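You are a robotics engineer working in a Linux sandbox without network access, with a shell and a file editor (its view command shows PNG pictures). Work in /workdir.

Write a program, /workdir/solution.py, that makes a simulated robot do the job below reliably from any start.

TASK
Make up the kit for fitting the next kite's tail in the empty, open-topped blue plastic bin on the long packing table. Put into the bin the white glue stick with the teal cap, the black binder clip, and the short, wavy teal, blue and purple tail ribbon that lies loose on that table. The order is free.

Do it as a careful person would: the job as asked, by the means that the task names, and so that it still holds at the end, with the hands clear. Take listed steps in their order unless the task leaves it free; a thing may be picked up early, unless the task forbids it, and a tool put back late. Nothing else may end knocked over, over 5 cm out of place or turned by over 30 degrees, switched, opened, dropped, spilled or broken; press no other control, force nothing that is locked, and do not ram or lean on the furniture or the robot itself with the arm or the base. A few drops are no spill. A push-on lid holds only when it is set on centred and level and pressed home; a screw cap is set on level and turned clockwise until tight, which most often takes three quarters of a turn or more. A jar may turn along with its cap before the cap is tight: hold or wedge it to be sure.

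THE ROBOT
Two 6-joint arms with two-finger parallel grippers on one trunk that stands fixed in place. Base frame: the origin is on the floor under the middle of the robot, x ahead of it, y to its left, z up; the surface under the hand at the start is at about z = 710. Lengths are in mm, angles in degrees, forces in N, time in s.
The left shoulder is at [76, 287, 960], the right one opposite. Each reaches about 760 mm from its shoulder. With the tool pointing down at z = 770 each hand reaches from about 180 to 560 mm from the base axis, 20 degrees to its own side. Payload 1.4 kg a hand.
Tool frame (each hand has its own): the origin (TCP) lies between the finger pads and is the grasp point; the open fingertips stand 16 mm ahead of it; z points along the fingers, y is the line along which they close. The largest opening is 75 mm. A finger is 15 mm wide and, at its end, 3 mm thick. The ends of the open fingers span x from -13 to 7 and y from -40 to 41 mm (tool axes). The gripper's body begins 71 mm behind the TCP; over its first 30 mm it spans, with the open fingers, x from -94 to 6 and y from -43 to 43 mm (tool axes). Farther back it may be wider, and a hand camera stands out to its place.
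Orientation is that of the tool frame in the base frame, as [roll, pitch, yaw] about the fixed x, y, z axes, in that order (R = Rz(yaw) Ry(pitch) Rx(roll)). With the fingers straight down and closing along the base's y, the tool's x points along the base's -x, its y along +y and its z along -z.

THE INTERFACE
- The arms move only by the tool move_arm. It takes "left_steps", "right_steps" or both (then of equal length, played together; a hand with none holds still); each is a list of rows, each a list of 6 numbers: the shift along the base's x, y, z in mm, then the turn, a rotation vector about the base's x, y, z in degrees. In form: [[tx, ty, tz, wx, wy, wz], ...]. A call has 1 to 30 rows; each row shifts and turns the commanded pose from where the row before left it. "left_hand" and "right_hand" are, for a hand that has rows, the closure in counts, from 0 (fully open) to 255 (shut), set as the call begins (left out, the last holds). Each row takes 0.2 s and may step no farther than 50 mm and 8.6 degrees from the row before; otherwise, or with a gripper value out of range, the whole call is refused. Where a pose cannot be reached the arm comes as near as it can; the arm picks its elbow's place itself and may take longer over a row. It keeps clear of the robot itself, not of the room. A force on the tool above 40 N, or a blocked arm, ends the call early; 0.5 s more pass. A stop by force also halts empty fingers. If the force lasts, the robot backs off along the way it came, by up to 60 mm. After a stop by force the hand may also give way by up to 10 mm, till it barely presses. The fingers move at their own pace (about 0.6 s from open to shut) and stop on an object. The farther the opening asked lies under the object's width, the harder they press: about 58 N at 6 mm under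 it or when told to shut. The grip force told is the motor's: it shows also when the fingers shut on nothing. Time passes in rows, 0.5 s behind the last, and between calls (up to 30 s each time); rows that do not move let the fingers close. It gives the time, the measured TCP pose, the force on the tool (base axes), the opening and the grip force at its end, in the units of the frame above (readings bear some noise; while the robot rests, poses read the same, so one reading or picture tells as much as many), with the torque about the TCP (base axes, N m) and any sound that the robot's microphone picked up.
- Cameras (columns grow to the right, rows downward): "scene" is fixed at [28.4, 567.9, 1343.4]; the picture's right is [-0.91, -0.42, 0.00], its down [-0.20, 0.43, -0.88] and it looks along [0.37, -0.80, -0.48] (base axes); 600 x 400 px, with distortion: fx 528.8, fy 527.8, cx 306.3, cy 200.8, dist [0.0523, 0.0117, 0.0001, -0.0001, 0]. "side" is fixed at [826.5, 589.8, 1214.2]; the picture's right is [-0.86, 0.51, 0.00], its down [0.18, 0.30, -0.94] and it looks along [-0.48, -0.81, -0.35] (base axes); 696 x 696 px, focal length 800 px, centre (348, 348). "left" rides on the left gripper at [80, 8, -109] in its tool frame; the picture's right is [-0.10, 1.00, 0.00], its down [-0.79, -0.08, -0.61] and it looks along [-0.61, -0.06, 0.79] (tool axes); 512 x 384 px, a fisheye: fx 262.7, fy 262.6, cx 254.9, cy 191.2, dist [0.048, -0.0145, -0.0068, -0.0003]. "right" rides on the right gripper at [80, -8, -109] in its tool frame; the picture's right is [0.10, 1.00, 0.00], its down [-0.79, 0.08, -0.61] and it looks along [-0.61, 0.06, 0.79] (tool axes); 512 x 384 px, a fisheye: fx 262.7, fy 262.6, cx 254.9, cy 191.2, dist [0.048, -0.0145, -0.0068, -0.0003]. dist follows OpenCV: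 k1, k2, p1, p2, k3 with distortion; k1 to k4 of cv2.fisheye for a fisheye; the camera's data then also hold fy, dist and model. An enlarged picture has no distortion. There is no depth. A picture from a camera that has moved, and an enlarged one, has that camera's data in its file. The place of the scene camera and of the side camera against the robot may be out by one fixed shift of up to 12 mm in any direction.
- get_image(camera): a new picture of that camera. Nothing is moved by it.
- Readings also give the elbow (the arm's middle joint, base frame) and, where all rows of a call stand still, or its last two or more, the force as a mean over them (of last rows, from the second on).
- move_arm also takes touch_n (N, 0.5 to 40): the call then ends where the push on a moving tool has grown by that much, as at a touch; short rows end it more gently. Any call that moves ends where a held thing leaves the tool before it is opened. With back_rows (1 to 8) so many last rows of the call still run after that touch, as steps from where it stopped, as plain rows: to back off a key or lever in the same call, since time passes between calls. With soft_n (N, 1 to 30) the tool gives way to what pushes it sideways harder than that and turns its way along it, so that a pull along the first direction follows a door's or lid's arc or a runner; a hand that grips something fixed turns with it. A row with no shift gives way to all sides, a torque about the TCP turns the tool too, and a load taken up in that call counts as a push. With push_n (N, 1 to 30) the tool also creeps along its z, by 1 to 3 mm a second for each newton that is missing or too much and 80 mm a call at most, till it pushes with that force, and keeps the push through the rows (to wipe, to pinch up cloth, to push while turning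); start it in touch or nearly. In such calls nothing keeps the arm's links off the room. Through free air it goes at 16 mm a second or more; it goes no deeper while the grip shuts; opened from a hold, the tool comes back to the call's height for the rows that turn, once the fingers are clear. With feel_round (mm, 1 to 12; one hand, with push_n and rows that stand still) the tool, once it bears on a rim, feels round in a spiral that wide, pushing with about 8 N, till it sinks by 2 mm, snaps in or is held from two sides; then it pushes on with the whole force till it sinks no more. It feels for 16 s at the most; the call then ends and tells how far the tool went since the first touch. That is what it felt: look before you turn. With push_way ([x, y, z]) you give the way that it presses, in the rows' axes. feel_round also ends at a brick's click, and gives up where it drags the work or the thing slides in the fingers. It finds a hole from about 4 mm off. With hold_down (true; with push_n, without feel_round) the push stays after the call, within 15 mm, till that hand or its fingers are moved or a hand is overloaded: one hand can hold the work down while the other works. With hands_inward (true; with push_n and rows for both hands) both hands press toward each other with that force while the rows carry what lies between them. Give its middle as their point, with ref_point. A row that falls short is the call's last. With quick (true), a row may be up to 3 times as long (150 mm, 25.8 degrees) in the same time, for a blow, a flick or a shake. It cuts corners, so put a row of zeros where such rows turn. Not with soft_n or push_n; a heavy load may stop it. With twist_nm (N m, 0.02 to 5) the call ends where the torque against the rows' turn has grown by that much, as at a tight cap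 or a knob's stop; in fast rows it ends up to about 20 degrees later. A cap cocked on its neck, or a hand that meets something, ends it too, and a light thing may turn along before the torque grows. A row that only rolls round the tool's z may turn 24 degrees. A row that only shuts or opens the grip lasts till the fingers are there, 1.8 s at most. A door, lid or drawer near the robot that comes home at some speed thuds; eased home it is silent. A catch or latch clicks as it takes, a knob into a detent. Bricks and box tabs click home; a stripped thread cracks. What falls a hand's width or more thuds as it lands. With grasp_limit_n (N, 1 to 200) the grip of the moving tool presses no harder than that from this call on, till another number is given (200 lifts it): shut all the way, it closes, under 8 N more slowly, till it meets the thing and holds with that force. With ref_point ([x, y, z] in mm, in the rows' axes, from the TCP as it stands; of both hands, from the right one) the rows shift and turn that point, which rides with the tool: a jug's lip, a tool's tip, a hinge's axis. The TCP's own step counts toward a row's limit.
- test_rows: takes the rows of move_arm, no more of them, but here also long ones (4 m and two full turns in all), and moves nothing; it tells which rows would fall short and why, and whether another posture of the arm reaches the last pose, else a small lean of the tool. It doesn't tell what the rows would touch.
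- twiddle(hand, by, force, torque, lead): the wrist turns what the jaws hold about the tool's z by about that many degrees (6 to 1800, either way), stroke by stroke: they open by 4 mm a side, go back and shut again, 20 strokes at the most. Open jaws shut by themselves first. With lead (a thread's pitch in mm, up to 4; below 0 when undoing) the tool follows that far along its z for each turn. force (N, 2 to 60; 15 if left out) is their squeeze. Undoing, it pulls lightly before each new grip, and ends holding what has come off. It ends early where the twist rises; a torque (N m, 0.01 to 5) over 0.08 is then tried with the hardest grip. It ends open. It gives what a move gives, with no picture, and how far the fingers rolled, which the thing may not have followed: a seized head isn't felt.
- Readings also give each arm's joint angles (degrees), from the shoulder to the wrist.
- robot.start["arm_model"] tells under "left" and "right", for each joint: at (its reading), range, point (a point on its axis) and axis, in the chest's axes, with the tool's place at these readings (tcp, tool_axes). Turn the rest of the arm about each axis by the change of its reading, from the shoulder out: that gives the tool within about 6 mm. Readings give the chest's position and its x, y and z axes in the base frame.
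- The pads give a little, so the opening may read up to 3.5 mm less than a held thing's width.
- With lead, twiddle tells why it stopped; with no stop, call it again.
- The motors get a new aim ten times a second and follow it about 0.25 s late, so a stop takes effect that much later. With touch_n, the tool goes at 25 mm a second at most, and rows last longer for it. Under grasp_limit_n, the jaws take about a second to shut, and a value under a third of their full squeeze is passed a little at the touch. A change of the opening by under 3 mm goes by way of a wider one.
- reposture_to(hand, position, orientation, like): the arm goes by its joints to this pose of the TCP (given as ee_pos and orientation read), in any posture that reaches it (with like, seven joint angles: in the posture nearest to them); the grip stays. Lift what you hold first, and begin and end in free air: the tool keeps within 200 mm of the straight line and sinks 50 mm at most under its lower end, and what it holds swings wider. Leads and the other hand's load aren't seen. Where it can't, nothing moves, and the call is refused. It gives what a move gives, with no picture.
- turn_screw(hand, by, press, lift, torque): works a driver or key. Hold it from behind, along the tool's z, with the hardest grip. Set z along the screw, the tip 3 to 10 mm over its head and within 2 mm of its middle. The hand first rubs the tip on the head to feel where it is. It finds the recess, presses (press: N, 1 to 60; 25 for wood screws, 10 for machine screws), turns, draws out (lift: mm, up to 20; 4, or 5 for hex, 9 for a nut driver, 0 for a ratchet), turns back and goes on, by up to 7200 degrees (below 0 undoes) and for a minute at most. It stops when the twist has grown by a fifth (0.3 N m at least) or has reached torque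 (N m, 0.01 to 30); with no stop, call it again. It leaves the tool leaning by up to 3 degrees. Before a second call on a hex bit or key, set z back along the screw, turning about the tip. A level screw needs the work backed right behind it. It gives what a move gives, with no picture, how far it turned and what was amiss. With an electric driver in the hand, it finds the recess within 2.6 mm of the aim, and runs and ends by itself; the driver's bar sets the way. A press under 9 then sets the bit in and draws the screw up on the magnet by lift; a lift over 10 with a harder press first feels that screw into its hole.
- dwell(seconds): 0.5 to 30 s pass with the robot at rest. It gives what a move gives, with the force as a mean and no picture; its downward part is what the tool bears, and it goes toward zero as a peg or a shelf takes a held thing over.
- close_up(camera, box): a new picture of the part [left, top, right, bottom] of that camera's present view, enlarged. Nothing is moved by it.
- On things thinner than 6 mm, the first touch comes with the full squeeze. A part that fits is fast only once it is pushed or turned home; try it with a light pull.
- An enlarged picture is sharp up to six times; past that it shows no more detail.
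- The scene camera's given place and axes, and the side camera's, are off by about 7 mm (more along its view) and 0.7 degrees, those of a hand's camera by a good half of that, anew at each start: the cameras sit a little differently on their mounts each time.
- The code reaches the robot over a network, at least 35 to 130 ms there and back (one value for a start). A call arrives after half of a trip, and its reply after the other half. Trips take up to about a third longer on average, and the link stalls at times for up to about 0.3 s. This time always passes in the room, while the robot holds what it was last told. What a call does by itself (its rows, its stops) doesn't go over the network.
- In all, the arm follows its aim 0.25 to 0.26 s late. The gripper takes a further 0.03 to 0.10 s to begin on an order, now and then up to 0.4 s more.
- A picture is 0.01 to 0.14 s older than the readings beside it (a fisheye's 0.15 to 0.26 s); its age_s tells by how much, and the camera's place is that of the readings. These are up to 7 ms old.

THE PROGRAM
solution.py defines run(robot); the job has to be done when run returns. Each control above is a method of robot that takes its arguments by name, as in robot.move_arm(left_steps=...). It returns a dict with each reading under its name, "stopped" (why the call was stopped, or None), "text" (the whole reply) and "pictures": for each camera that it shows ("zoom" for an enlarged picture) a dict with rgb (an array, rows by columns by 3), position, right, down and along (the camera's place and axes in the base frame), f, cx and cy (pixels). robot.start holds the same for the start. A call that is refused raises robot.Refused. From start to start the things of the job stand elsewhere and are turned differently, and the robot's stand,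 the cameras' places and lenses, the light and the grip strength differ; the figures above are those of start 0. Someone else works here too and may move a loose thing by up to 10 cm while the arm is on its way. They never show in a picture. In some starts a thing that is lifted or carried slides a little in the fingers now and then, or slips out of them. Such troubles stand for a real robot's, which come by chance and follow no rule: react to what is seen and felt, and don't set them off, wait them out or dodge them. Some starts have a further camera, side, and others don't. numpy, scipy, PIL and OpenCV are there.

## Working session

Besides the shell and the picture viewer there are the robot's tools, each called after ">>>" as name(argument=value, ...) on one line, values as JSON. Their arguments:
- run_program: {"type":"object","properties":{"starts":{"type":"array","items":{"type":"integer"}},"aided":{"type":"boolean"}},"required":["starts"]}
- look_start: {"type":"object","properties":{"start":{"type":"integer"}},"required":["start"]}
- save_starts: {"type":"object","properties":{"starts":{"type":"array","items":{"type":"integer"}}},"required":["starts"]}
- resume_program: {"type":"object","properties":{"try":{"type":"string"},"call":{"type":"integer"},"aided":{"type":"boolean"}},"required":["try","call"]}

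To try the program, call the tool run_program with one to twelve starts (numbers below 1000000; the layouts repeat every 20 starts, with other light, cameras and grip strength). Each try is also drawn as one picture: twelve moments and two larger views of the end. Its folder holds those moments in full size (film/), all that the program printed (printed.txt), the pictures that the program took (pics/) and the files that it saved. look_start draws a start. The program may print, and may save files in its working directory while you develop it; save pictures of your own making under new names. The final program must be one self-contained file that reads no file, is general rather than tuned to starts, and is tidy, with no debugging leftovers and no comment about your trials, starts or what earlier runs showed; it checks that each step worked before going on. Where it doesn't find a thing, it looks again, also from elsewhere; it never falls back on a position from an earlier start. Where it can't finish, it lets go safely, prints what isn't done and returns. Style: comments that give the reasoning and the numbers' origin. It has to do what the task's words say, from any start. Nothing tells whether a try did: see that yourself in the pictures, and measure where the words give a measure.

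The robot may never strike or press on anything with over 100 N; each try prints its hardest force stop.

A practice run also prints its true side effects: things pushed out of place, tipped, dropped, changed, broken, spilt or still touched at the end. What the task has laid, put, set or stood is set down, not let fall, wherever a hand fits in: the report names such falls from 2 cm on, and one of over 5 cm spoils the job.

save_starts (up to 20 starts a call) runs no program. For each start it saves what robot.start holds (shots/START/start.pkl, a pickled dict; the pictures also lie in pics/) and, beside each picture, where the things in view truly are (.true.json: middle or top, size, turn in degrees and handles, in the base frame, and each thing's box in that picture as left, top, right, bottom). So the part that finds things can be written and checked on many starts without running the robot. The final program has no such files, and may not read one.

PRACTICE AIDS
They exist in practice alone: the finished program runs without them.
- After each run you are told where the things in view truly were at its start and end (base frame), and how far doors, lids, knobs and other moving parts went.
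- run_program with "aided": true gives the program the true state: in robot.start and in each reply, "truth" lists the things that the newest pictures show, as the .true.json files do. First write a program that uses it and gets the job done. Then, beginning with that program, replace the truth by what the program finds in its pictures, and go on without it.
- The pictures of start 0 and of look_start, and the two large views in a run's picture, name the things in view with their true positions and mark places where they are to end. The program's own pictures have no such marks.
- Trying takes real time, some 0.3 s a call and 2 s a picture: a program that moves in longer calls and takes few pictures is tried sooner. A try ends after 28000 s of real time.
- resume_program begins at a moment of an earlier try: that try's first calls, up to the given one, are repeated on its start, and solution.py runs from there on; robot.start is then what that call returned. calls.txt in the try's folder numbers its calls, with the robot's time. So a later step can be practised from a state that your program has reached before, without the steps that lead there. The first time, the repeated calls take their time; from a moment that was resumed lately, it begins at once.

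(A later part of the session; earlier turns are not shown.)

```bash
cd /workdir; ls -R runs | head -80; cat runs/002_start0/calls.txt; grep -v "^left_\|chest" runs/002_start0/printed.txt | cut -c1-400 | head -120
```

```text
runs:
002_start0

runs/002_start0:
calls.txt
film
film.png
log.pkl
pics
printed.txt
solution.py

runs/002_start0/film:
00_0s.png
01_0s.png
02_5s.png
03_5s.png
04_5s.png
05_11s.png
06_11s.png
07_18s.png
08_18s.png
09_18s.png
10_20s.png
11_20s.png

runs/002_start0/pics:
000_left.json
000_left.png
000_right.json
000_right.png
000_scene.json
000_scene.png
000_side.json
000_side.png
001_zoom.json
001_zoom.png
002_zoom.json
002_zoom.png
003_zoom.json
003_zoom.png
004_zoom.json
004_zoom.png
008_right.json
008_right.png
009_zoom.json
009_zoom.png
011_right.json
011_right.png
013_right.json
013_right.png
016_right.json
016_right.png
017_side.json
017_side.png
019_right.json
019_right.png
020_side.json
020_side.png
023_right.json
023_right.png
024_side.json
024_side.png
026_right.json
026_right.png
027_side.json
027_side.png
1 0.1 s close_up
2 0.2 s close_up
3 0.3 s close_up
4 0.4 s close_up
5 3.3 s move_arm
6 5.3 s move_arm
7 5.3 s get_image
8 5.4 s close_up
9 6.4 s move_arm
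10 6.5 s get_image
11 8.5 s move_arm
12 8.6 s get_image
13 11.4 s move_arm
14 11.5 s get_image
15 11.6 s get_image
16 15.2 s move_arm
17 15.3 s get_image
18 15.4 s get_image
19 18.2 s move_arm
20 18.2 s get_image
21 18.3 s get_image
22 20.0 s move_arm
23 20.0 s get_image
24 20.1 s get_image
/workdir/runs/002_start0 ['.link', 'solution.py', 'printed.txt', 'pics'] True
['Refused', 'start']
ZOOM side [480, 40, 696, 320] {'zoom': {'position': array([ 826.5,  589.8, 1214.2]), 'right': array([-0.861 ,  0.5086,  0.    ]), 'down': array([ 0.177 ,  0.2997, -0.9375]), 'along': array([-0.4768, -0.8072, -0.348 ]), 'f': 1989.7, 'cx': -169.0, 'cy': 765.6, 'age_s': 0.124, 'rgb': (696, 696, 3)}} 1.95
ZOOM side [300, 30, 500, 270] {'zoom': {'position': array([ 826.5,  589.8, 1214.2]), 'right': array([-0.861 ,  0.5086,  0.    ]), 'down': array([ 0.177 ,  0.2997, -0.9375]), 'along': array([-0.4768, -0.8072, -0.348 ]), 'f': 2321.3, 'cx': 197.2, 'cy': 922.2, 'age_s': 0.111, 'rgb': (696, 696, 3)}} 1.62
ZOOM right [120, 100, 400, 310] {'zoom': {'position': array([ 217.9, -156.2, 1136.3]), 'right': array([-0.1035,  0.9946,  0.0071]), 'down': array([0.7886, 0.0777, 0.61  ]), 'along': array([ 0.6062,  0.0687, -0.7923]), 'f': 409.9, 'cx': 244.5, 'cy': 227.8, 'age_s': 0.19, 'rgb': (512, 512, 3)}} 2.21
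ZOOM right [260, 40, 400, 180] {'zoom': {'position': array([ 217.9, -156.2, 1136.3]), 'right': array([-0.1035,  0.9946,  0.0071]), 'down': array([0.7886, 0.0777, 0.61  ]), 'along': array([ 0.6062,  0.0687, -0.7923]), 'f': 762.1, 'cx': -12.7, 'cy': 544.2, 'age_s': 0.204, 'rgb': (512, 512, 3)}} 1.73
GO left [280, 330, 1000] [180.   0. 180.] [] 3.92
t: 3.3
right_ee_pos: [298.2, -146.3, 1026.3]
right_orientation: [179.7, -0.2, -179.7]
right_contact_force: [0.5, -0.2, -0.6]
right_mean force: [-0.32, 0.03, 0.21]
right_moment: [0.02, 0.03, -0.06]
right_finger_gap: 74.6
right_grasp_force: 0.0
right_joint angles: [28.4, 11.8, 0.0, 81.0, 87.2, 89.6, 28.1]
right_elbow: [123.0, -265.4, 1219.6]
left joints allow a turn about the tool's z of: [120.0, -130.0]
GO right [330, -40, 960] [180.   0. 180.] [] 2.74
t: 5.3
right_ee_pos: [327.7, -44.0, 963.8]
right_orientation: [179.9, -0.3, -179.8]
right_contact_force: [-3.4, -3.4, -2.2]
right_mean force: [-3.74, -3.31, -1.86]
right_moment: [0.02, 0.02, 0.0]
right_finger_gap: 74.6
right_grasp_force: 0.0
right_joint angles: [39.3, 30.1, 0.0, 70.2, 79.9, 89.7, 39.1]
right_elbow: [176.2, -203.9, 1187.9]
right joints allow a turn about the tool's z of: [80.0, -160.0]
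IMG right ['stopped', 'text', 'taken', 'truth', 'pictures'] ['right'] 2.36
ZOOM right [128, 0, 384, 192] {'zoom': {'position': array([ 247.6,  -53.3, 1073.9]), 'right': array([-0.1012,  0.9948,  0.0033]), 'down': array([0.7905, 0.0783, 0.6074]), 'along': array([ 0.6041,  0.0641, -0.7944]), 'f': 400.3, 'cx': 253.1, 'cy': 446.8, 'age_s': 0.21, 'rgb': (512, 512, 3)}} 1.81
GO right [380, -20, 1000] [180.   0. 180.] [] 1.38
t: 6.4
right_ee_pos: [351.9, -30.2, 981.9]
right_orientation: [179.2, 0.4, 179.9]
right_contact_force: [-6.2, -4.3, -3.4]
right_moment: [0.01, -0.02, -0.05]
right_finger_gap: 74.6
right_grasp_force: 0.0
right_joint angles: [38.6, 37.6, 0.0, 54.0, 87.6, 89.7, 38.7]
right_elbow: [200.7, -187.8, 1167.3]
right hand out of reach, approached as far as the arm can: row 2 (row 2: joint 4 at its end (1 is at the shoulder); short by 14.0 mm and 0.0 degrees)
right joints allow a turn about the tool's z of: [80.0, -10.0]
IMG right ['stopped', 'text', 'taken', 'truth', 'pictures'] ['right'] 1.82
GO right [380, -20, 900] [ 180.    0. -150.] [] 2.17
t: 8.5
right_ee_pos: [356.4, -32.8, 884.3]
right_orientation: [179.5, 0.9, -150.5]
right_contact_force: [1.1, -0.2, 0.5]
right_mean force: [0.65, 0.11, 2.03]
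right_moment: [0.02, 0.03, -0.08]
right_finger_gap: 74.6
right_grasp_force: 0.1
right_joint angles: [40.7, 39.7, 0.0, 72.7, 66.6, 89.7, 11.2]
right_elbow: [199.9, -177.2, 1162.8]
right joints allow a turn about the tool's z of: [110.0, -130.0]
IMG right ['stopped', 'text', 'taken', 'truth', 'pictures'] ['right'] 2.1
GO right [380, -20, 900] [180.   0. -90.] [] 3.1
t: 11.4
right_ee_pos: [355.3, -32.5, 873.4]
right_orientation: [179.1, -0.2, -90.6]
right_contact_force: [4.8, 4.6, 0.4]
right_mean force: [4.45, 3.7, -0.2]
right_moment: [0.02, -0.03, -0.05]
right_finger_gap: 74.6
right_grasp_force: 0.0
right_joint angles: [46.3, 38.9, 0.0, 76.7, 65.1, 89.5, -43.1]
right_elbow: [187.6, -164.2, 1165.3]
right joints allow a turn about the tool's z of: [170.0, -70.0]
IMG right ['stopped', 'text', 'taken', 'truth', 'pictures'] ['right'] 2.22
IMG side ['stopped', 'text', 'taken', 'truth', 'pictures'] ['side'] 1.59
GO right [380, -20, 900] [180.   0. 180.] [] 3.86
t: 15.2
right_ee_pos: [353.5, -31.4, 874.0]
right_orientation: [-179.9, -0.5, -179.6]
right_contact_force: [4.7, 3.8, 0.4]
right_mean force: [5.5, 4.66, -0.17]
right_moment: [0.0, 0.02, 0.02]
right_finger_gap: 74.6
right_grasp_force: 0.1
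right_joint angles: [38.5, 39.1, 0.0, 76.2, 65.1, 89.8, 38.0]
right_elbow: [203.2, -183.8, 1163.3]
right joints allow a turn about the tool's z of: [80.0, -160.0]
IMG right ['stopped', 'text', 'taken', 'truth', 'pictures'] ['right'] 1.82
IMG side ['stopped', 'text', 'taken', 'truth', 'pictures'] ['side'] 1.48
GO right [380, -20, 900] [180.   0. 120.] [] 4.18
t: 18.2
right_ee_pos: [353.4, -30.9, 873.7]
right_orientation: [-179.7, 0.2, 120.6]
right_contact_force: [3.4, 3.0, 0.3]
right_mean force: [3.92, 2.77, -0.19]
right_moment: [-0.04, 0.02, 0.0]
right_finger_gap: 74.6
right_grasp_force: 0.1
right_joint angles: [36.3, 30.0, 0.0, 90.9, 59.5, 90.2, 95.7]
right_elbow: [183.3, -210.3, 1187.8]
right joints allow a turn about the tool's z of: [20.0, -220.0]
IMG right ['stopped', 'text', 'taken', 'truth', 'pictures'] ['right'] 2.27
IMG side ['stopped', 'text', 'taken', 'truth', 'pictures'] ['side'] 1.56
GO right [380, -20, 900] [180.   0. 120.] [] 1.35
t: 20.0
right_ee_pos: [353.5, -31.3, 874.2]
right_orientation: [-179.9, 0.2, 120.5]
right_contact_force: [0.5, 1.4, -0.8]
right_mean force: [1.22, 0.94, -0.55]
right_moment: [0.01, 0.0, 0.05]
right_finger_gap: 0.0
right_grasp_force: 40.6
right_joint angles: [36.3, 29.7, 0.0, 91.2, 59.2, 90.2, 95.8]
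right_elbow: [182.7, -208.6, 1188.2]
right joints allow a turn about the tool's z of: [20.0, -220.0]
IMG right ['stopped', 'text', 'taken', 'truth', 'pictures'] ['right'] 1.82
IMG side ['stopped', 'text', 'taken', 'truth', 'pictures'] ['side'] 1.45
```

View /workdir/runs/002_start0/film.png

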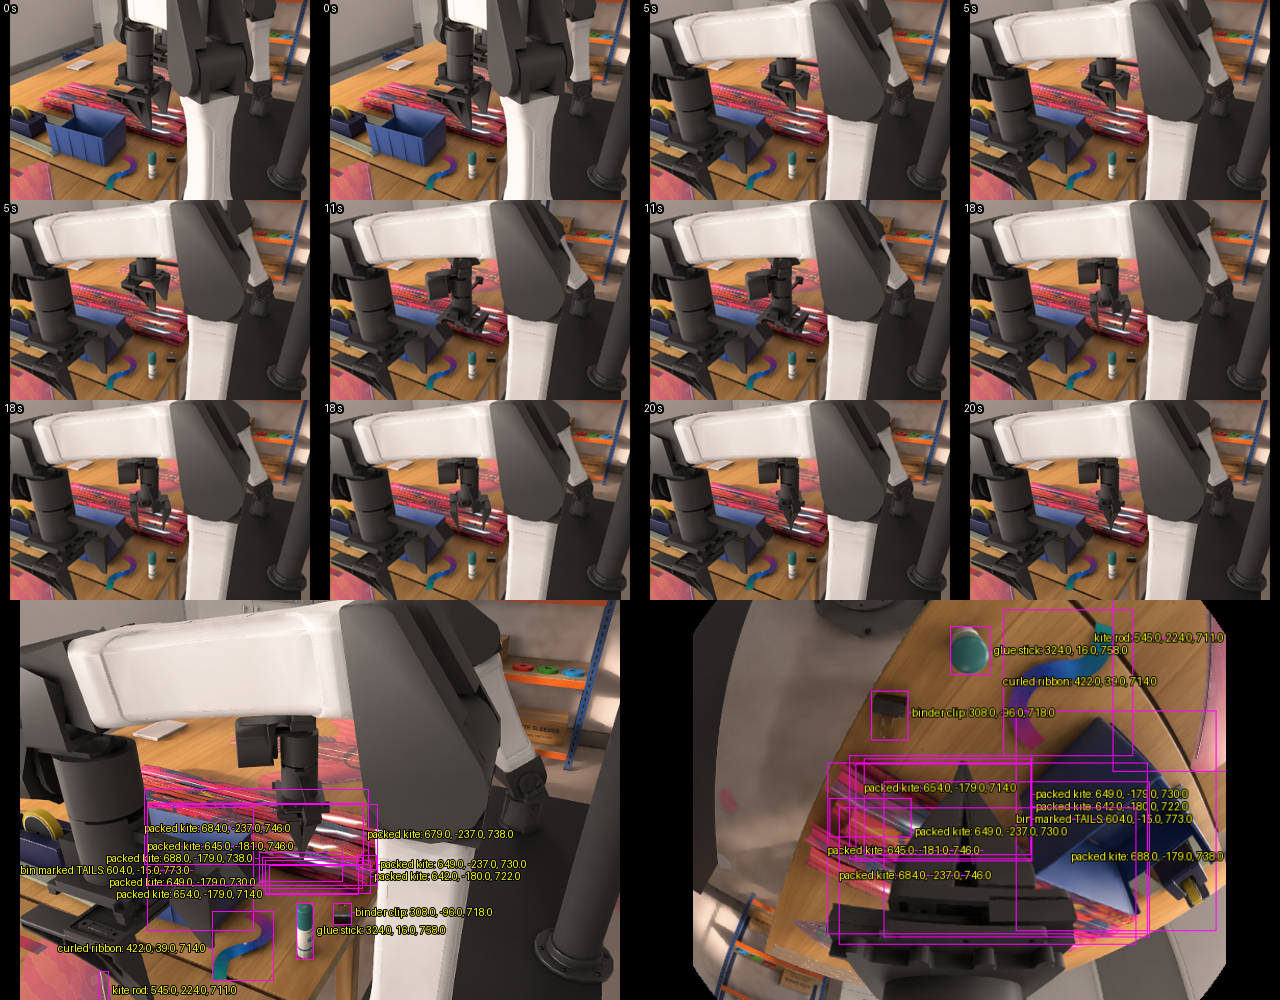

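```bash
cd /workdir; cat > tile.py <<'E'
import sys, cv2, numpy as np
out=sys.argv[1]; cols=int(sys.argv[2]); H=int(sys.argv[3])
ims=[]
for f in sys.argv[4:]:
    im=cv2.imread(f); s=H/im.shape[0]
    im=cv2.resize(im,None,fx=s,fy=s,interpolation=cv2.INTER_AREA if s<1 else cv2.INTER_CUBIC)
    cv2.putText(im,'/'.join(f.split('/')[-3:]).replace('pics/','').replace('.png',''),(3,14),0,0.45,(0,255,255),1); ims.append(im)
W=max(i.shape[1] for i in ims)
ims=[np.pad(i,((0,H-i.shape[0]),(0,W-i.shape[1]),(0,0))) for i in ims]
while len(ims)%cols: ims.append(np.zeros_like(ims[0]))
cv2.imwrite(out,np.vstack([np.hstack(ims[i:i+cols]) for i in range(0,len(ims),cols)]))
E
P=runs/002_start0/pics; python3 tile.py view/a.png 3 600 $P/001_zoom.png $P/002_zoom.png $P/003_zoom.png $P/017_side.png $P/020_side.png $P/027_side.png;  python3 tile.py view/b.png 3 450 $P/008_right.png $P/009_zoom.png $P/011_right.png $P/016_right.png $P/019_right.png $P/004_zoom.png
```

```text
(no output)
```

View /workdir/view/a.png

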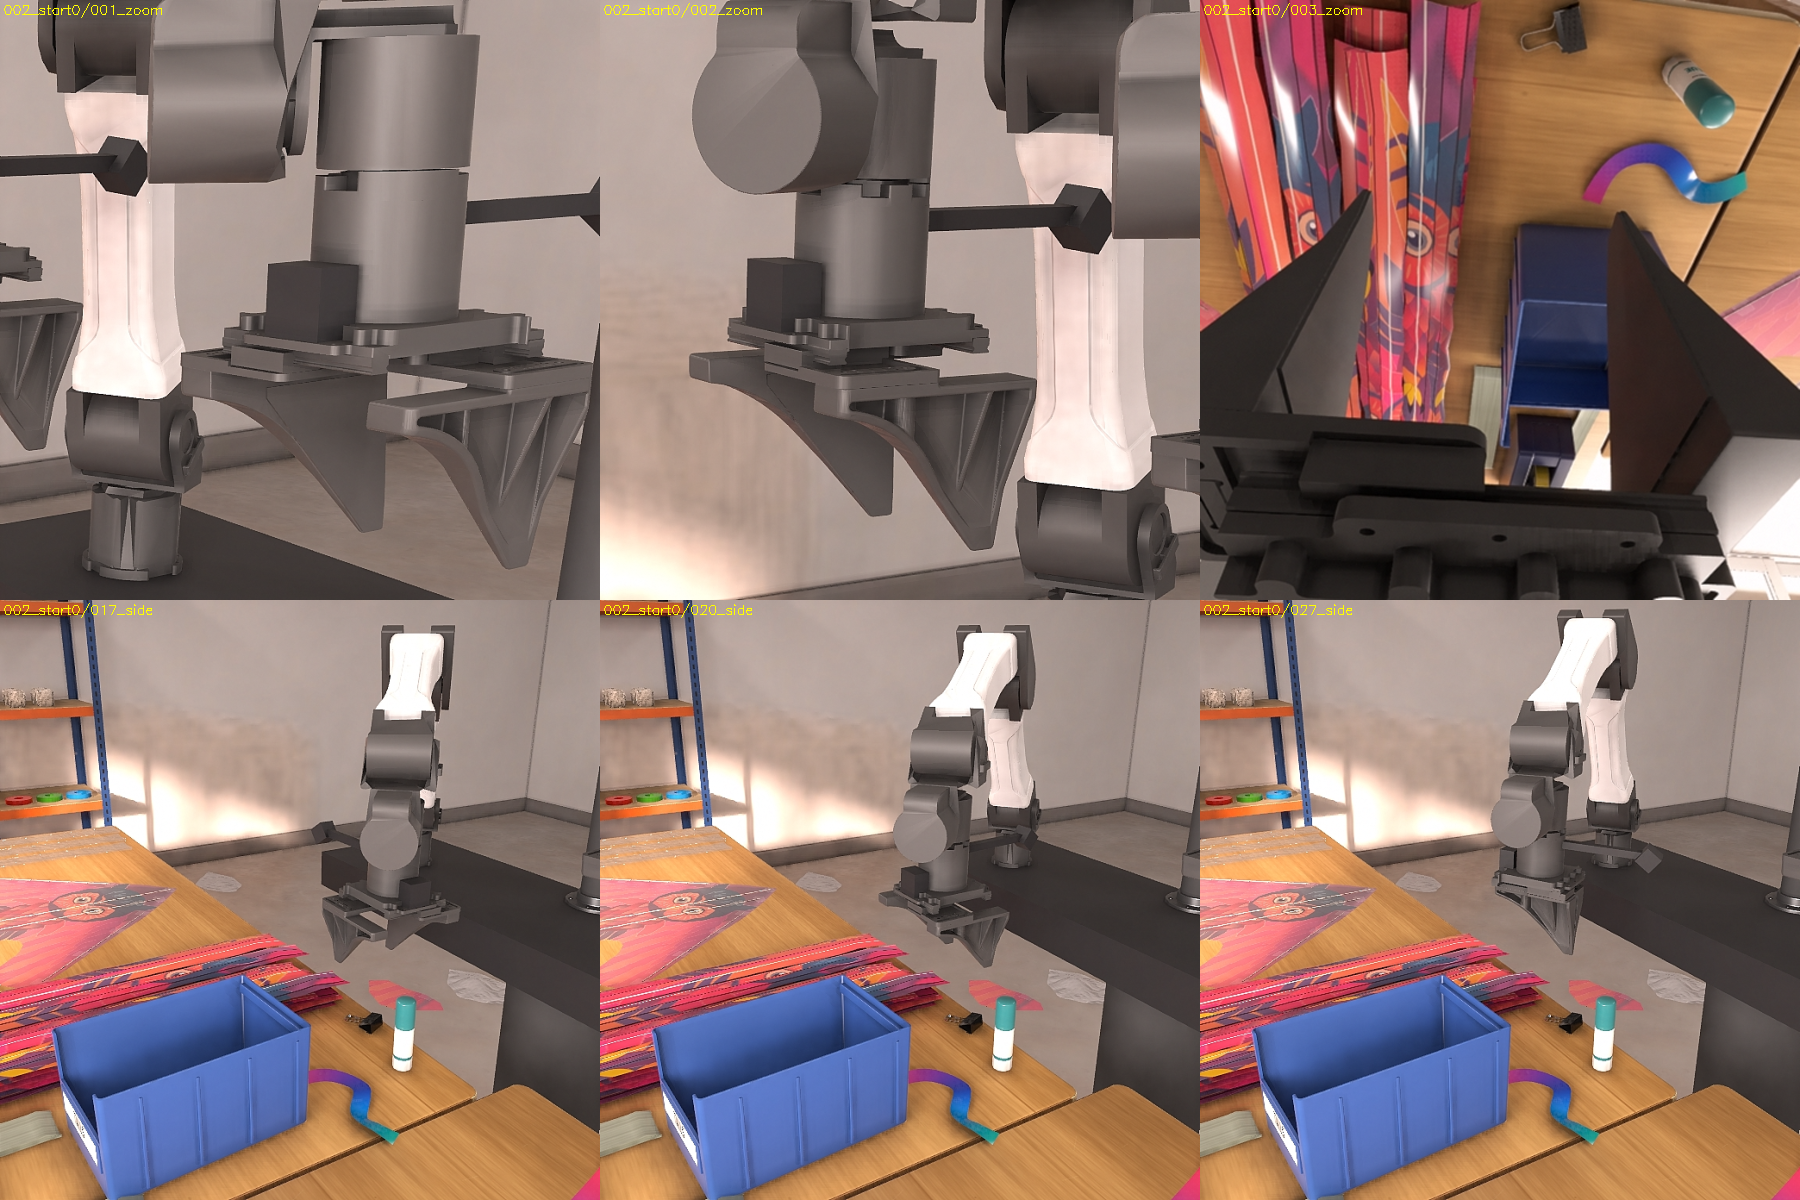

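View /workdir/view/b.png

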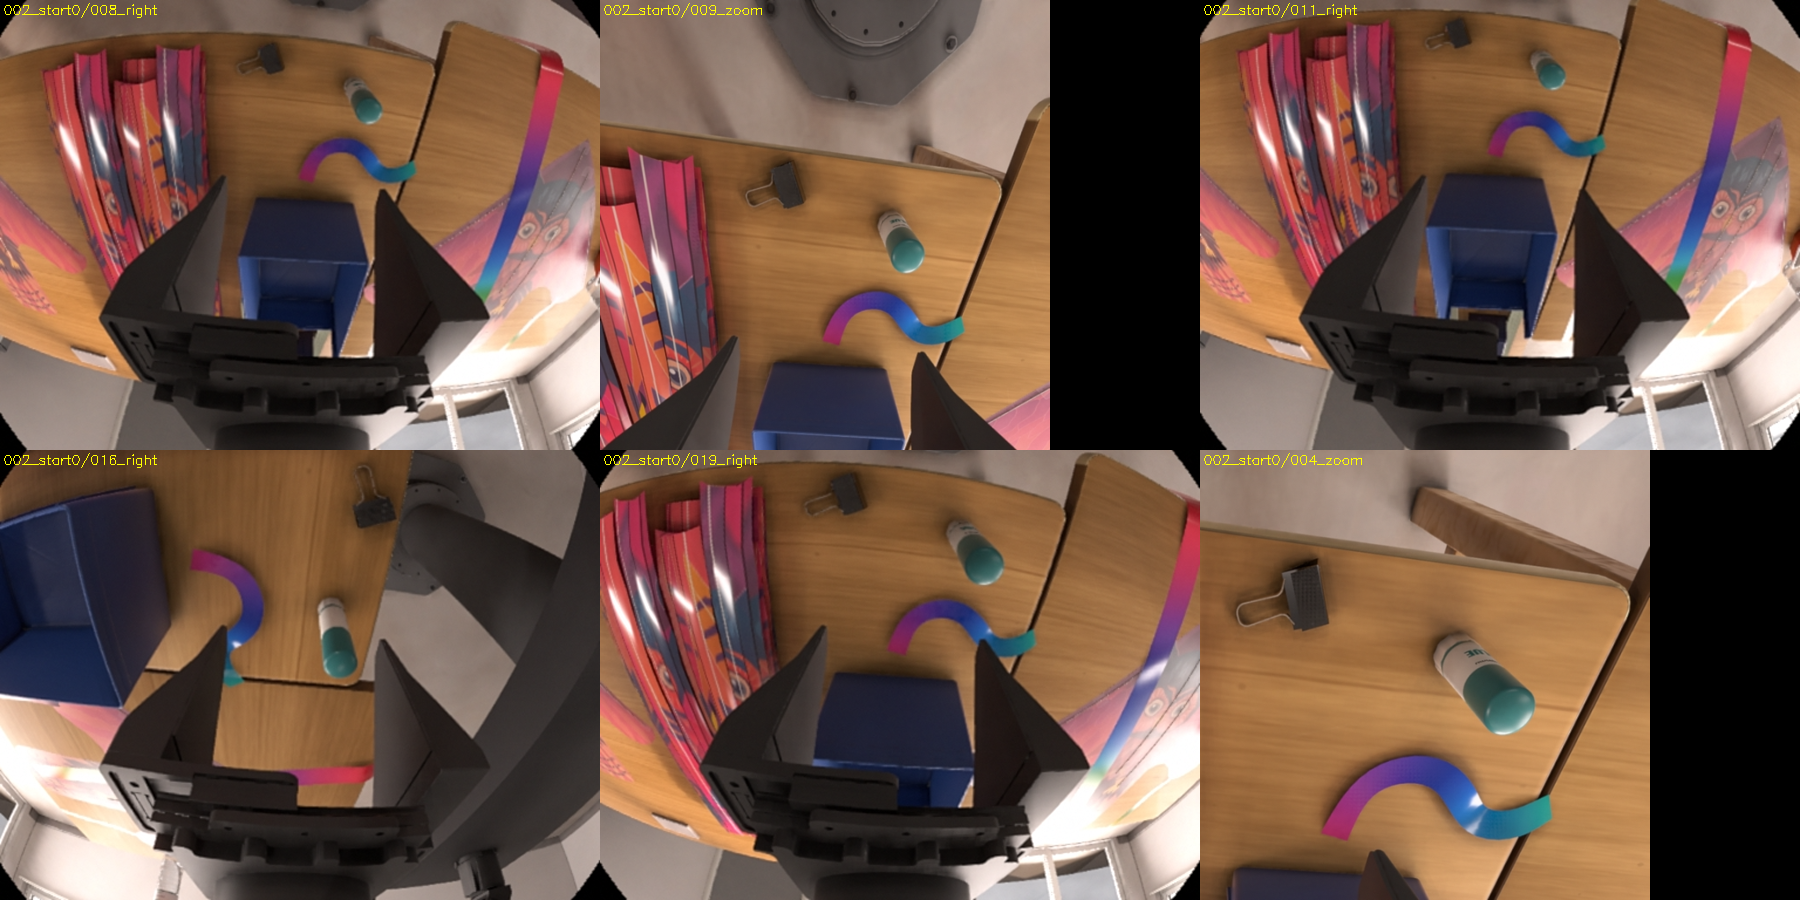

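```bash
cd /workdir; cat > camlib.py <<'E'
import numpy as np, cv2
from scipy.spatial.transform import Rotation as Rot
from scipy.optimize import least_squares
def rotv(v): return Rot.from_rotvec(np.radians(v)).as_matrix()
def rpy(o): return Rot.from_euler('xyz',o,degrees=True).as_matrix()
def camR(c):
    R=np.array([c['right'],c['down'],c['along']],float).T
    u,s,v=np.linalg.svd(R); return u@v
def proj(c,P,pos=None,R=None):
    pos=np.array(c['position']) if pos is None else pos; R=camR(c) if R is None else R
    X=(np.asarray(P,float)-pos)@R
    m=c.get('model'); fy=c.get('fy',c['f'])
    if m=='fisheye':
        r=np.hypot(X[...,0],X[...,1])+1e-9; th=np.arctan2(r,X[...,2]); k=c['dist']
        td=th*(1+k[0]*th**2+k[1]*th**4+k[2]*th**6+k[3]*th**8); x=X[...,0]/r*td; y=X[...,1]/r*td
    else:
        x=X[...,0]/X[...,2]; y=X[...,1]/X[...,2]
        if m=='radial':
            k=c['dist']; r2=x*x+y*y; g=1+k[0]*r2+k[1]*r2*r2+k[4]*r2**3
            x,y=x*g+2*k[2]*x*y+k[3]*(r2+2*x*x), y*g+k[2]*(r2+2*y*y)+2*k[3]*x*y
    return np.stack([c['f']*x+c['cx'],fy*y+c['cy']],-1)
def corners(t):
    s=np.array(t['size'])/2; C=np.array([[a,b,c] for a in(-1,1) for b in(-1,1) for c in(-1,1)])*s
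    return C@rotv([0,0,t['yaw']]).T+t['centre']
def boxfit(c,things,verbose=False):
    T=[t for t in things if 'size' in t and t.get('tilt',0)<2 and t['name']!='packed kite']
    def res(x):
        R=rotv(x[3:])@camR(c); pos=c['position']+x[:3]; out=[]
        for t in T:
            u=proj(c,corners(t),pos,R); out.append(np.r_[u.min(0),u.max(0)]-t['box'])
        return np.concatenate(out)
    r=least_squares(res,np.zeros(6),loss='soft_l1')
    if verbose: print([t['name'] for t in T],r.fun.round(1))
    return r.x,np.abs(r.fun).max(),len(T)
E
python3 -c "
import pickle,numpy as np
from camlib import *
np.set_printoptions(precision=1,suppress=True,linewidth=200)
L=pickle.load(open('runs/002_start0/log.pkl','rb'))
print(L[0][1]['truth'])
for e in L:
    if e[0]=='img':
        r=e[-1]; c=r['pictures'][e[1]]
        T=r['truth']
        print(e[1],r['taken'],type(T)); 
        print(boxfit(c,T,True))
" | cut -c1-1500
```

```text
[{'name': 'glue stick', 'centre': [324.0, 16.0, 758.0], 'size': [25.0, 24.0, 97.0], 'yaw': -91.0, 'tilt': 0, 'foot_top_z': [710.0, 807.0]}, {'name': 'bin marked TAILS', 'centre': [604.0, -15.0, 773.0], 'size': [150.0, 235.0, 125.0], 'yaw': 93.0, 'tilt': 0, 'foot_top_z': [710.0, 836.0], 'handles': [[718.0, -9.0, 775.0]]}, {'name': 'binder clip', 'centre': [308.0, -96.0, 718.0], 'size': [32.0, 53.0, 17.0], 'yaw': -156.0, 'tilt': 0, 'foot_top_z': [710.0, 727.0]}, {'name': 'curled ribbon', 'centre': [422.0, 39.0, 714.0], 'corners': [[408.0, 117.0, 710.0], [417.0, -24.0, 715.0], [459.0, -34.0, 710.0], [426.0, 128.0, 710.0]], 'top_z': 720.0}, {'name': 'kite rod', 'centre': [545.0, 224.0, 711.0], 'corners': [[420.0, 319.0, 711.0], [670.0, 128.0, 711.0], [670.0, 128.0, 711.0], [420.0, 319.0, 711.0]], 'top_z': 711.0}]
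right  <class 'list'>Traceback (most recent call last):
  File "<string>", line 12, in <module>
    print(boxfit(c,T,True))
          ~~~~~~^^^^^^^^^^
  File "/workdir/camlib.py", line 32, in boxfit
    r=least_squares(res,np.zeros(6),loss='soft_l1')
    return func(*args, **kwargs)
    vector_fun = VectorFunction(
        fun_wrapped,
    ...<6 lines>...
        workers=workers
    )
    self._update_fun()
    ~~~~~~~~~~~~~~~~^^
    self.f = self.fun_wrapped(xp_copy(self.x))
             ~~~~~~~~~~~~~~~~^^^^^^^^^^^^^^^^^
    return np.atleast_1d(self.fun(x))
                         ~~~~~~~~^^^
    return self.f(x, *self.args, **self.kwargs)
           ~~~~~~^^^^^^^^^^^^^^^^^^^^^^^^^^^^^^
  File "/workdir/camlib.py", line 30, in res
    u=proj(c,corners(t),pos,R); out.append(np.r_[u.min(0),u.max(0)]-t['box'])
                                                                    ~^^^^^^^
KeyError: 'box'
```

```bash
cd /workdir; python3 -c "
import pickle,json,numpy as np
from camlib import *
np.set_printoptions(precision=1,suppress=True,linewidth=200)
for cam in ('side','scene','left','right'):
  for i in range(20 if cam in('left','right') else 5):
    s=pickle.load(open(f'shots/{i}/start.pkl','rb'))
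    T=json.load(open(f'shots/{i}/pics/000_{cam}.true.json'))['things']
    try: x,m,n=boxfit(s['pictures'][cam],T)
    except Exception as e: continue
    extra=''
    if cam in('left','right'):
        c=s['pictures'][cam]; d=np.array(s[cam+'_ee_pos'])-c['position']; extra=x[:3]+rotv(x[3:])@d-d
    print(cam,i,x,round(m,1),n,extra)
"
```

```text
side 0 [ -9.5  62.3 -51.3  -4.9   0.5   1. ] 5.7 3 
side 1 [-25.2  58.5  28.5  -0.2   1.3  -0.6] 7.1 3 
side 2 [ 10.9  43.8 -57.1  -2.5   0.9   0.4] 5.7 3 
side 3 [11.6 27.9 24.3  0.7  0.  -2. ] 6.5 3 
side 4 [  9.2  56.6 -82.5  -3.4   5.1   2.7] 18.2 3 
scene 0 [ 8.4 33.  23.8  0.   1.6 -0.5] 5.5 3 
scene 1 [-11.   16.4  16.5  -0.   -0.1   1.5] 4.5 3 
scene 2 [ 2.1 21.6 10.  -1.   0.5  0.3] 2.4 3 
scene 3 [ -1.4 -17.4  20.1   1.5   0.9   0.9] 5.8 3 
scene 4 [28.1  0.6 27.2  0.8  0.7 -1.2] 5.1 3 
left 0 [-3.2 14.2 12.3  1.9  1.5 -0.7] 8.2 3 [-6.1 16.8 10. ]
left 1 [-0.6 37.1 26.3  0.5 -3.9 -1.2] 6.5 3 [ 6.5 36.4 31.8]
left 2 [14.9 14.2 21.4  2.7  4.4  2.4] 4.3 3 [ 6.8 22.6 15.2]
left 3 [ 12.3 -21.1  50.5   2.    4.2   1.5] 5.8 3 [  4.3 -15.3  44.7]
left 4 [ -8.3 -33.4  20.    3.6  -0.9  -3.2] 13.0 3 [ -7.  -30.9  20.8]
left 5 [14.7 -6.5 16.7  1.1  3.6  0.4] 6.5 3 [ 7.8 -3.9 11.7]
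left 6 [ 5.3 -8.7 30.2  0.8  1.3  2.6] 4.1 3 [ 3.  -3.6 28.3]
left 7 [ 0.1 24.9 12.4 -2.1  3.5  5.8] 7.1 3 [-6.1 28.6  8. ]
left 8 [ -2.5 -27.   -0.2   0.7  -1.6   3.8] 6.6 3 [  0.8 -20.3   2. ]
left 9 [12.3 -5.4 30.2  2.4  3.1 -2.5] 8.7 3 [ 5.9 -4.1 25.7]
left 10 [ 23.5 -16.5  34.    0.1   4.2   1.4] 3.0 3 [ 15.5 -14.5  28.5]
left 11 [ 13.1 -14.1  30.7   3.2   2.8  -2.6] 3.5 3 [  7.4 -11.5  26.6]
left 12 [15.1 20.7 14.4  0.4  4.  -3.5] 31.6 3 [ 6.6 16.9  9. ]
left 13 [  3.7 -17.6  23.1   0.7   1.1   0.1] 54.5 3 [  1.5 -16.2  21.5]
left 14 [ -3.6 -16.8  16.8  -2.4  -1.    0.3] 18.7 3 [ -1.7 -20.9  18.5]
left 15 [-55.7 247.4  79.6 -11.    6.4   2.1] 9.6 3 [-67.6 228.5  74.6]
left 16 [  6.1 -42.7  65.    6.8   5.7   3.9] 8.4 3 [ -5.1 -24.5  57.6]
left 17 [ -3.4 -13.2  56.2   2.6   2.8  -1.9] 35.7 3 [ -9.1 -10.6  52.2]
left 18 [ 6.8 -4.1 27.1 -2.2 -0.7 -1.4] 4.6 3 [  7.8 -10.2  28.4]
left 19 [ 9.9  2.7 22.5 -0.2  2.2  3. ] 2.5 3 [ 6.   6.3 19.5]
right 0 [-6.5 31.1 16.7 -5.4 -1.8  0.3] 10.5 3 [-3.1 21.2 18.8]
right 1 [17.7 12.9 26.1 -1.3  3.1 -3.4] 26.0 3 [12.1  5.8 21.9]
right 2 [ 5.5  6.5 -2.  -4.3  0.1 -0.4] 29.6 3 [ 5.4 -2.2 -2.4]
right 3 [ 41.9 -59.2  -3.8   6.5   7.5  -0.7] 15.4 3 [ 27.1 -47.3 -11.7]
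right 4 [105.3 -14.3 189.6  -5.9  15.6   8.3] 12.4 3 [ 72.  -17.1 171.1]
right 5 [-5.9 44.6  2.3 -6.7 -1.1 -1.4] 21.8 3 [-3.7 29.9  3.7]
right 6 [13.3 -9.1  8.6 -3.1  2.   3.2] 21.0 3 [  9.  -10.6   5.4]
right 7 [-3.5 -0.5 -0.4 -1.3 -1.9  3. ] 10.5 3 [-0.3  1.2  2.1]
right 8 [ 0.  23.6  9.5 -3.3  0.8 -1.7] 7.2 3 [-1.4 14.8  8.2]
right 9 [ 6.7 60.3 39.1 -6.2 -0.3 -3.8] 11.5 3 [ 7.3 43.1 39.4]
right 10 [  7.4 -13.3   9.7  -0.7   0.9   1.3] 6.3 3 [  5.4 -12.8   8.3]
right 11 [ 7.5 25.9 24.  -5.6  2.7  0.6] 4.0 3 [ 2.3 16.  19.9]
right 12 [12.5 11.7 25.5 -2.3  2.8 -3.6] 5.6 3 [ 7.3  2.3 21.5]
right 13 [12.9 35.  28.1 -7.6  1.7 -1.5] 1.8 3 [ 9.5 18.2 25.8]
right 14 [-7.6 24.6 -2.9 -1.8 -2.2 -1.3] 2.0 3 [-3.4 19.3  0.1]
right 15 [21.2 -5.5 42.1 -2.4  4.3  3. ] 9.1 3 [12.5 -6.1 36. ]
right 16 [ 2.8 50.9 13.6 -5.2  2.1 -7.1] 2.7 3 [-1.4 31.2 10.8]
right 17 [-3.  -8.7 12.9  2.4 -0.2  1.1] 3.4 3 [-2.9 -2.5 13.6]
right 18 [ 18.7 -25.7  13.8  -1.1   4.4   3.9] 25.3 3 [  9.4 -22.8   7.8]
right 19 [-1.2 11.4  3.8 -0.6  0.6  0.8] 32.2 3 [-2.6 11.4  2.8]
```

```bash
cd /workdir; cat > kin.py <<'E'
import numpy as np
from scipy.spatial.transform import Rotation as Rot
def rotv(v): return Rot.from_rotvec(np.radians(v)).as_matrix()
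def rpy(o): return Rot.from_euler('xyz',o,degrees=True).as_matrix()
DOWN=np.diag([-1.,1,-1])
def ori(yaw=0,pitch=0,roll=0):
    """yaw about vertical; pitch>0 fingers point away from camera side; roll about tool x"""
    return rotv([0,0,yaw])@rotv([0,-pitch,0])@rotv([roll,0,0])@DOWN
class Arm:
    def __init__(s,start,hand):
        m=start['arm_model'][hand]; s.hand=hand
        s.idx=[i for i,a in enumerate(m['axis']) if np.linalg.norm(a)>0.5]
        C=np.array(start['chest axes']).T; c=np.array(start['chest position'])
        s.at=np.array(m['at'])[s.idx]; s.rng=np.array(m['range'])[s.idx]
        s.pt=np.array(m['point'])[s.idx]@C.T+c
        s.ax=np.array(m['axis'])[s.idx]@C.T; s.ax/=np.linalg.norm(s.ax,axis=1)[:,None]
        s.p0=C@np.array(m['tcp'])+c; s.R0=C@np.array(m['tool_axes']).T
        u,_,v=np.linalg.svd(s.R0); s.R0=u@v
        p,R,P,A=s.fk([0,0,90,90,90,0],True)
        s.sg=np.sign([A[0][2],A[1][1],A[2][1],A[3][1],A[4][0],A[5][2]])
        s.base=P[0][:2]; s.sh=np.array([P[1][0]-P[0][0],P[1][2]])
        s.l1=np.linalg.norm((P[2]-P[1])[[0,2]]); v=(P[3]-P[2])[[0,2]]; s.l2=np.linalg.norm(v); s.a2=np.degrees(np.arctan2(v[0],v[1]))
        W=np.array([P[5][0],P[5][1],P[4][2]]); s.l3=P[3][2]-W[2]; s.w=R.T@(p-W)
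    def fk(s,q,full=False):
        R=np.eye(3); t=np.zeros(3); P=[];A=[]
        for i in range(6):
            P.append(R@s.pt[i]+t); A.append(R@s.ax[i])
            Ri=rotv(s.ax[i]*(q[i]-s.at[i]))
            t=R@(s.pt[i]-Ri@s.pt[i])+t; R=R@Ri
        if full: return R@s.p0+t,R@s.R0,np.array(P),np.array(A)
        return R@s.p0+t,R@s.R0
    def ik(s,p,R):
        p=np.asarray(p,float); W=p-R@s.w
        d=W[...,:2]-s.base; az=np.arctan2(d[...,1],d[...,0]); r=np.hypot(d[...,0],d[...,1])
        c,sn=np.cos(az),np.sin(az)
        def inplane(v): return v[...,0]*c+v[...,1]*sn, -v[...,0]*sn+v[...,1]*c, v[...,2]+0*c
        zr,zt,zz=inplane(R[...,2]); xr,xt,xz=inplane(R[...,0])
        phi=np.arctan2(zr,-zz)      # lean outward from straight down
        side=np.arcsin(np.clip(zt,-1,1))
        # wrist frame without roll
        ar,azz=np.cos(phi),np.sin(phi)
        b=(-np.sin(side)*np.sin(phi),np.cos(side),np.sin(side)*np.cos(phi))
        roll=np.arctan2(-(xr*b[0]+xt*b[1]+xz*b[2]),-(xr*ar+xz*azz))
        u=r-s.l3*np.sin(phi)-s.sh[0]; v=W[...,2]+s.l3*np.cos(phi)-s.sh[1]
        D=np.hypot(u,v); k=(D*D-s.l1**2-s.l2**2)/(2*s.l1*s.l2); e=np.arccos(np.clip(k,-1,1))
        q2=np.degrees(np.arctan2(u,v)-np.arctan2(s.l2*np.sin(e),s.l1+s.l2*np.cos(e)))
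        q3=np.degrees(e)-s.a2+90
        q4=180-np.degrees(phi)-q2-q3
        q=np.stack([s.sg[0]*np.degrees(az),q2,q3,q4,90+s.sg[4]*np.degrees(side),s.sg[5]*np.degrees(roll)],-1)
        m=np.minimum(q-s.rng[:,0],s.rng[:,1]-q).min(-1)
        m=np.minimum(m,np.where(k<1,np.degrees(e)-10,-(D-s.l1-s.l2)-10))
        return q,m
E
cat > exp.py <<'E'
import numpy as np, pickle, time
from kin import *
class X:
    def __init__(s,robot):
        s.r=robot; st=robot.start; s.last=st
        if 'arm_model' not in st: st=dict(pickle.load(open('/workdir/shots/0/start.pkl','rb')))
        s.arm={h:Arm(st,h) for h in('left','right')}
        s.cmd={h:[np.array(robot.start[h+'_ee_pos']),rpy(robot.start[h+'_orientation'])] for h in s.arm}
        s.log=[('start',robot.start)]
    def pose(s,h): return np.array(s.last[h+'_ee_pos']),rpy(s.last[h+'_orientation'])
    def show(s,h,tag=''):
        r=s.last; p,R=s.pose(h)
        print(tag,h,'t',r['t'],'pos',p,'err',(p-s.cmd[h][0]).round(1),Rot.from_matrix(R@s.cmd[h][1].T).as_rotvec(degrees=True).round(1),'F',r[h+'_contact_force'],r.get(h+'_mean force'),'gap',r[h+'_finger_gap'],r[h+'_grasp_force'],'stop',r['stopped'],[l for l in r['text'].split('\n') if not l.startswith(('left_','right_','t:','chest')) and 'joints allow' not in l])
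    def send(s,h,poses,hold=2,tag='',**kw):
        rows=[]; p0,R0=s.cmd[h]
        for p,R in poses:
            rows.append(list(map(float,np.r_[p-p0,Rot.from_matrix(R@R0.T).as_rotvec(degrees=True)]))); p0,R0=p,R
        rows+=[[0]*6]*hold
        while rows:
            s.last=s.r.move_arm(**{h+'_steps':rows[:30]},**kw); rows=rows[30:]
        s.cmd[h]=[p0,R0]; s.log.append(('go',h,p0,R0,s.last)); s.show(h,tag); return s.last
    def line(s,h,p,R=None,step=25,**kw):
        p0,R0=s.cmd[h]; R=R0 if R is None else R; p=np.array(p,float); w=Rot.from_matrix(R@R0.T).as_rotvec(degrees=True)
        n=int(max(1,np.ceil(np.linalg.norm(p-p0)/step),np.ceil(np.linalg.norm(w)/7)))
        return s.send(h,[(p0+(p-p0)*k/n,rotv(w*k/n)@R0) for k in range(1,n+1)],**kw)
    def go(s,h,p,R,**kw):
        a=s.arm[h]; q1,m=a.ik(p,R)
        if m<0: print('UNREACHABLE',h,p,q1.round(0),m); return None
        q0,_=a.ik(*s.cmd[h]); n=1
        while True:
            P=[a.fk(q0+(q1-q0)*k/n) for k in range(n+1)]
            if all(np.linalg.norm(P[k+1][0]-P[k][0])<35 and np.linalg.norm(Rot.from_matrix(P[k+1][1]@P[k][1].T).as_rotvec(degrees=True))<7.5 for k in range(n)): break
            n+=1
        return s.send(h,P[1:-1]+[(np.array(p,float),R)],**kw)
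    def img(s,c):
        r=s.r.get_image(camera=c); s.log.append(('img',c,s.last,r)); return r['pictures'][c]
    def zoom(s,c,b):
        r=s.r.close_up(camera=c,box=[int(round(v)) for v in b]); s.log.append(('zoom',c,s.last,r)); return r['pictures']['zoom']
    def save(s): pickle.dump(s.log,open('log.pkl','wb'))
E
python3 -c "
import pickle,numpy as np
from kin import *
np.set_printoptions(precision=2,suppress=True)
s=pickle.load(open('shots/0/start.pkl','rb'))
rng=np.random.default_rng(0)
for h in ('left','right'):
    a=Arm(s,h); print(a.sg,a.base,a.sh,a.l1,a.l2,a.a2,a.l3,a.w)
    for k in range(4):
        q=np.array([20,30,80,50,90,0])+rng.uniform(-35,35,6)*[1,1,1,1,1,3]
        print(q,a.ik(*a.fk(q)))
"

```

```text
[-1.  1.  1.  1.  1.  1.] [ 59.68 300.12] [ 19.99 960.  ] 264.04449787610287 252.21985950491998 76.24714618553332 74.00758860073734 [ 43.97  -0.02 166.27]
[ 29.59  13.89  47.87  16.16 111.93  86.68] (array([ 29.56,  13.88,  47.89,  16.14, 111.92,  86.68]), np.float64(24.135026665044343))
[  27.46   46.06   83.05   80.46  112.11 -104.42] (array([  27.44,   46.07,   83.05,   80.46,  112.11, -104.43]), np.float64(7.542967364348712))
[ 45.02  -2.65  96.08  27.3  115.42   8.71] (array([ 44.99,  -2.65,  96.08,  27.29, 115.41,   8.7 ]), np.float64(60.70942038727432))
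[  5.98  24.59  46.98  23.7  101.94  30.91] (array([  5.96,  24.59,  47.  ,  23.68, 101.93,  30.91]), np.float64(23.24842642820456))
[ 1.  1.  1.  1. -1. -1.] [  59.92 -299.88] [ 20. 960.] 264.0357922947412 252.311799425684 76.26316197778925 73.90687861120864 [ 44.02  -0.04 166.32]
[ 28.08  21.86 114.8   83.66 102.99  31.6 ] (array([ 28.11,  21.85, 114.82,  83.66, 102.98,  31.6 ]), np.float64(4.3427354756117325))
[ 33.19  22.22  54.46  65.5   91.77 -39.85] (array([ 33.22,  22.21,  54.47,  65.5 ,  91.78, -39.84]), np.float64(22.501774818156804))
[ 19.01  57.26 110.38  40.05  95.01 -37.41] (array([ 19.04,  57.26, 110.39,  40.04,  95.  , -37.4 ]), np.float64(47.957703448537416))
[26.6  18.65 72.41 77.32 70.9  25.87] (array([26.63, 18.64, 72.42, 77.32, 70.9 , 25.88]), np.float64(10.681745740191559))
```

```bash
cd /workdir; cat > solution.py <<'E'
import sys; sys.path.insert(0,'/workdir')
from exp import *
from camlib import proj
def run(robot):
    x=X(robot); side=robot.start['pictures']['side']; C=side['position']
    x.go('right',[280,-330,980],DOWN)
    mid=np.array([400,130,1010.])
    los=(mid-C)/np.linalg.norm(mid-C)
    z=np.array([0,0,-1.]); z-=los*(z@los); z/=np.linalg.norm(z)
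    o=np.cross(z,los)
    def shoot(R,**kw):
        p=mid-R@[-10,0,-70]
        if x.go('left',p,R,**kw) is None: return
        u=proj(side,mid); x.zoom('side',[max(0,u[0]-170),max(0,u[1]-170),min(696,u[0]+170),min(696,u[1]+170)])
    for g in (0,255):
        for xa in (los,-los,o,-o):
            R=np.array([xa,np.cross(z,xa),z]).T
            shoot(R,left_hand=g)
    x.go('left',[280,330,980],DOWN,left_hand=0)
    for h,sg in (('right',1),('left',-1)):
        for p,yaw,pit,roll in [((300,-150,950),0,0,0),((330,-40,950),0,0,0),((330,-40,880),0,0,0),((330,-40,880),45,0,0),((330,-40,880),90,0,0),((330,-40,880),-45,0,0),((330,-40,880),0,-20,0),((400,-40,900),0,20,0),((480,-20,920),25,25,0),((560,-20,900),25,30,0),((560,-20,900),90,0,25),((400,60,900),60,0,0)]:
            p=np.array(p)*[1,sg,1]
            if x.go(h,p,ori(sg*yaw,pit,sg*roll)) is not None: x.img(h)
        x.go(h,[280,-330*sg,980],DOWN)
    x.save()
E
python3 -c "
import pickle
from kin import *
s=pickle.load(open('shots/0/start.pkl','rb')); a=Arm(s,'right')
for p,yaw,pit,roll in [((300,-150,950),0,0,0),((330,-40,950),0,0,0),((330,-40,880),0,0,0),((330,-40,880),45,0,0),((330,-40,880),90,0,0),((330,-40,880),-45,0,0),((330,-40,880),0,-20,0),((400,-40,900),0,20,0),((480,-20,920),25,25,0),((560,-20,900),25,30,0),((560,-20,900),90,0,25),((560,-20,900),90,0,-25),((400,60,900),60,0,0)]:
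    R=ori(yaw,pit,roll); q,m=a.ik(p,R); print(p,yaw,pit,roll,R[:,2].round(2),q.round(0),m.round(0))
"

```

```text
(300, -150, 950) 0 0 0 [ 0.  0. -1.] [28. 11. 99. 70. 90. 28.] 18.0
(330, -40, 950) 0 0 0 [ 0.  0. -1.] [40. 31. 72. 77. 90. 40.] 11.0
(330, -40, 880) 0 0 0 [ 0.  0. -1.] [40. 33. 85. 62. 90. 40.] 26.0
(330, -40, 880) 45 0 0 [ 0.  0. -1.] [44. 35. 81. 64. 90. -1.] 24.0
(330, -40, 880) 90 0 0 [ 0.  0. -1.] [ 48.  33.  85.  62.  90. -42.] 26.0
(330, -40, 880) -45 0 0 [ 0.  0. -1.] [37. 26. 95. 59. 90. 82.] 29.0
(330, -40, 880) 0 -20 0 [-0.34  0.   -0.94] [35. 50. 62. 84. 79. 34.] 4.0
(400, -40, 900) 0 20 0 [ 0.34  0.   -0.94] [ 39.  29.  86.  49. 102.  37.] 39.0
(480, -20, 920) 25 25 0 [ 0.38  0.18 -0.91] [34. 41. 64. 51. 94.  8.] 37.0
(560, -20, 900) 25 30 0 [ 0.45  0.21 -0.87] [30. 56. 42. 52. 92.  4.] 18.0
(560, -20, 900) 90 0 25 [-0.42  0.   -0.91] [ 30.  77.  14. 112.  78. -63.] -176.0
(560, -20, 900) 90 0 -25 [ 0.42 -0.   -0.91] [ 37.  72.  14.  74. 105. -56.] -11.0
(400, 60, 900) 60 0 0 [ 0.  0. -1.] [ 48.  71.  14.  95.  90. -12.] -42.0
```

```bash
cd /workdir; sed -i 's/((560,-20,900),90,0,25),((400,60,900),60,0,0)/((540,-20,900),90,0,-30),((400,40,880),70,10,-15)/' solution.py
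```

```text
(no output)
```

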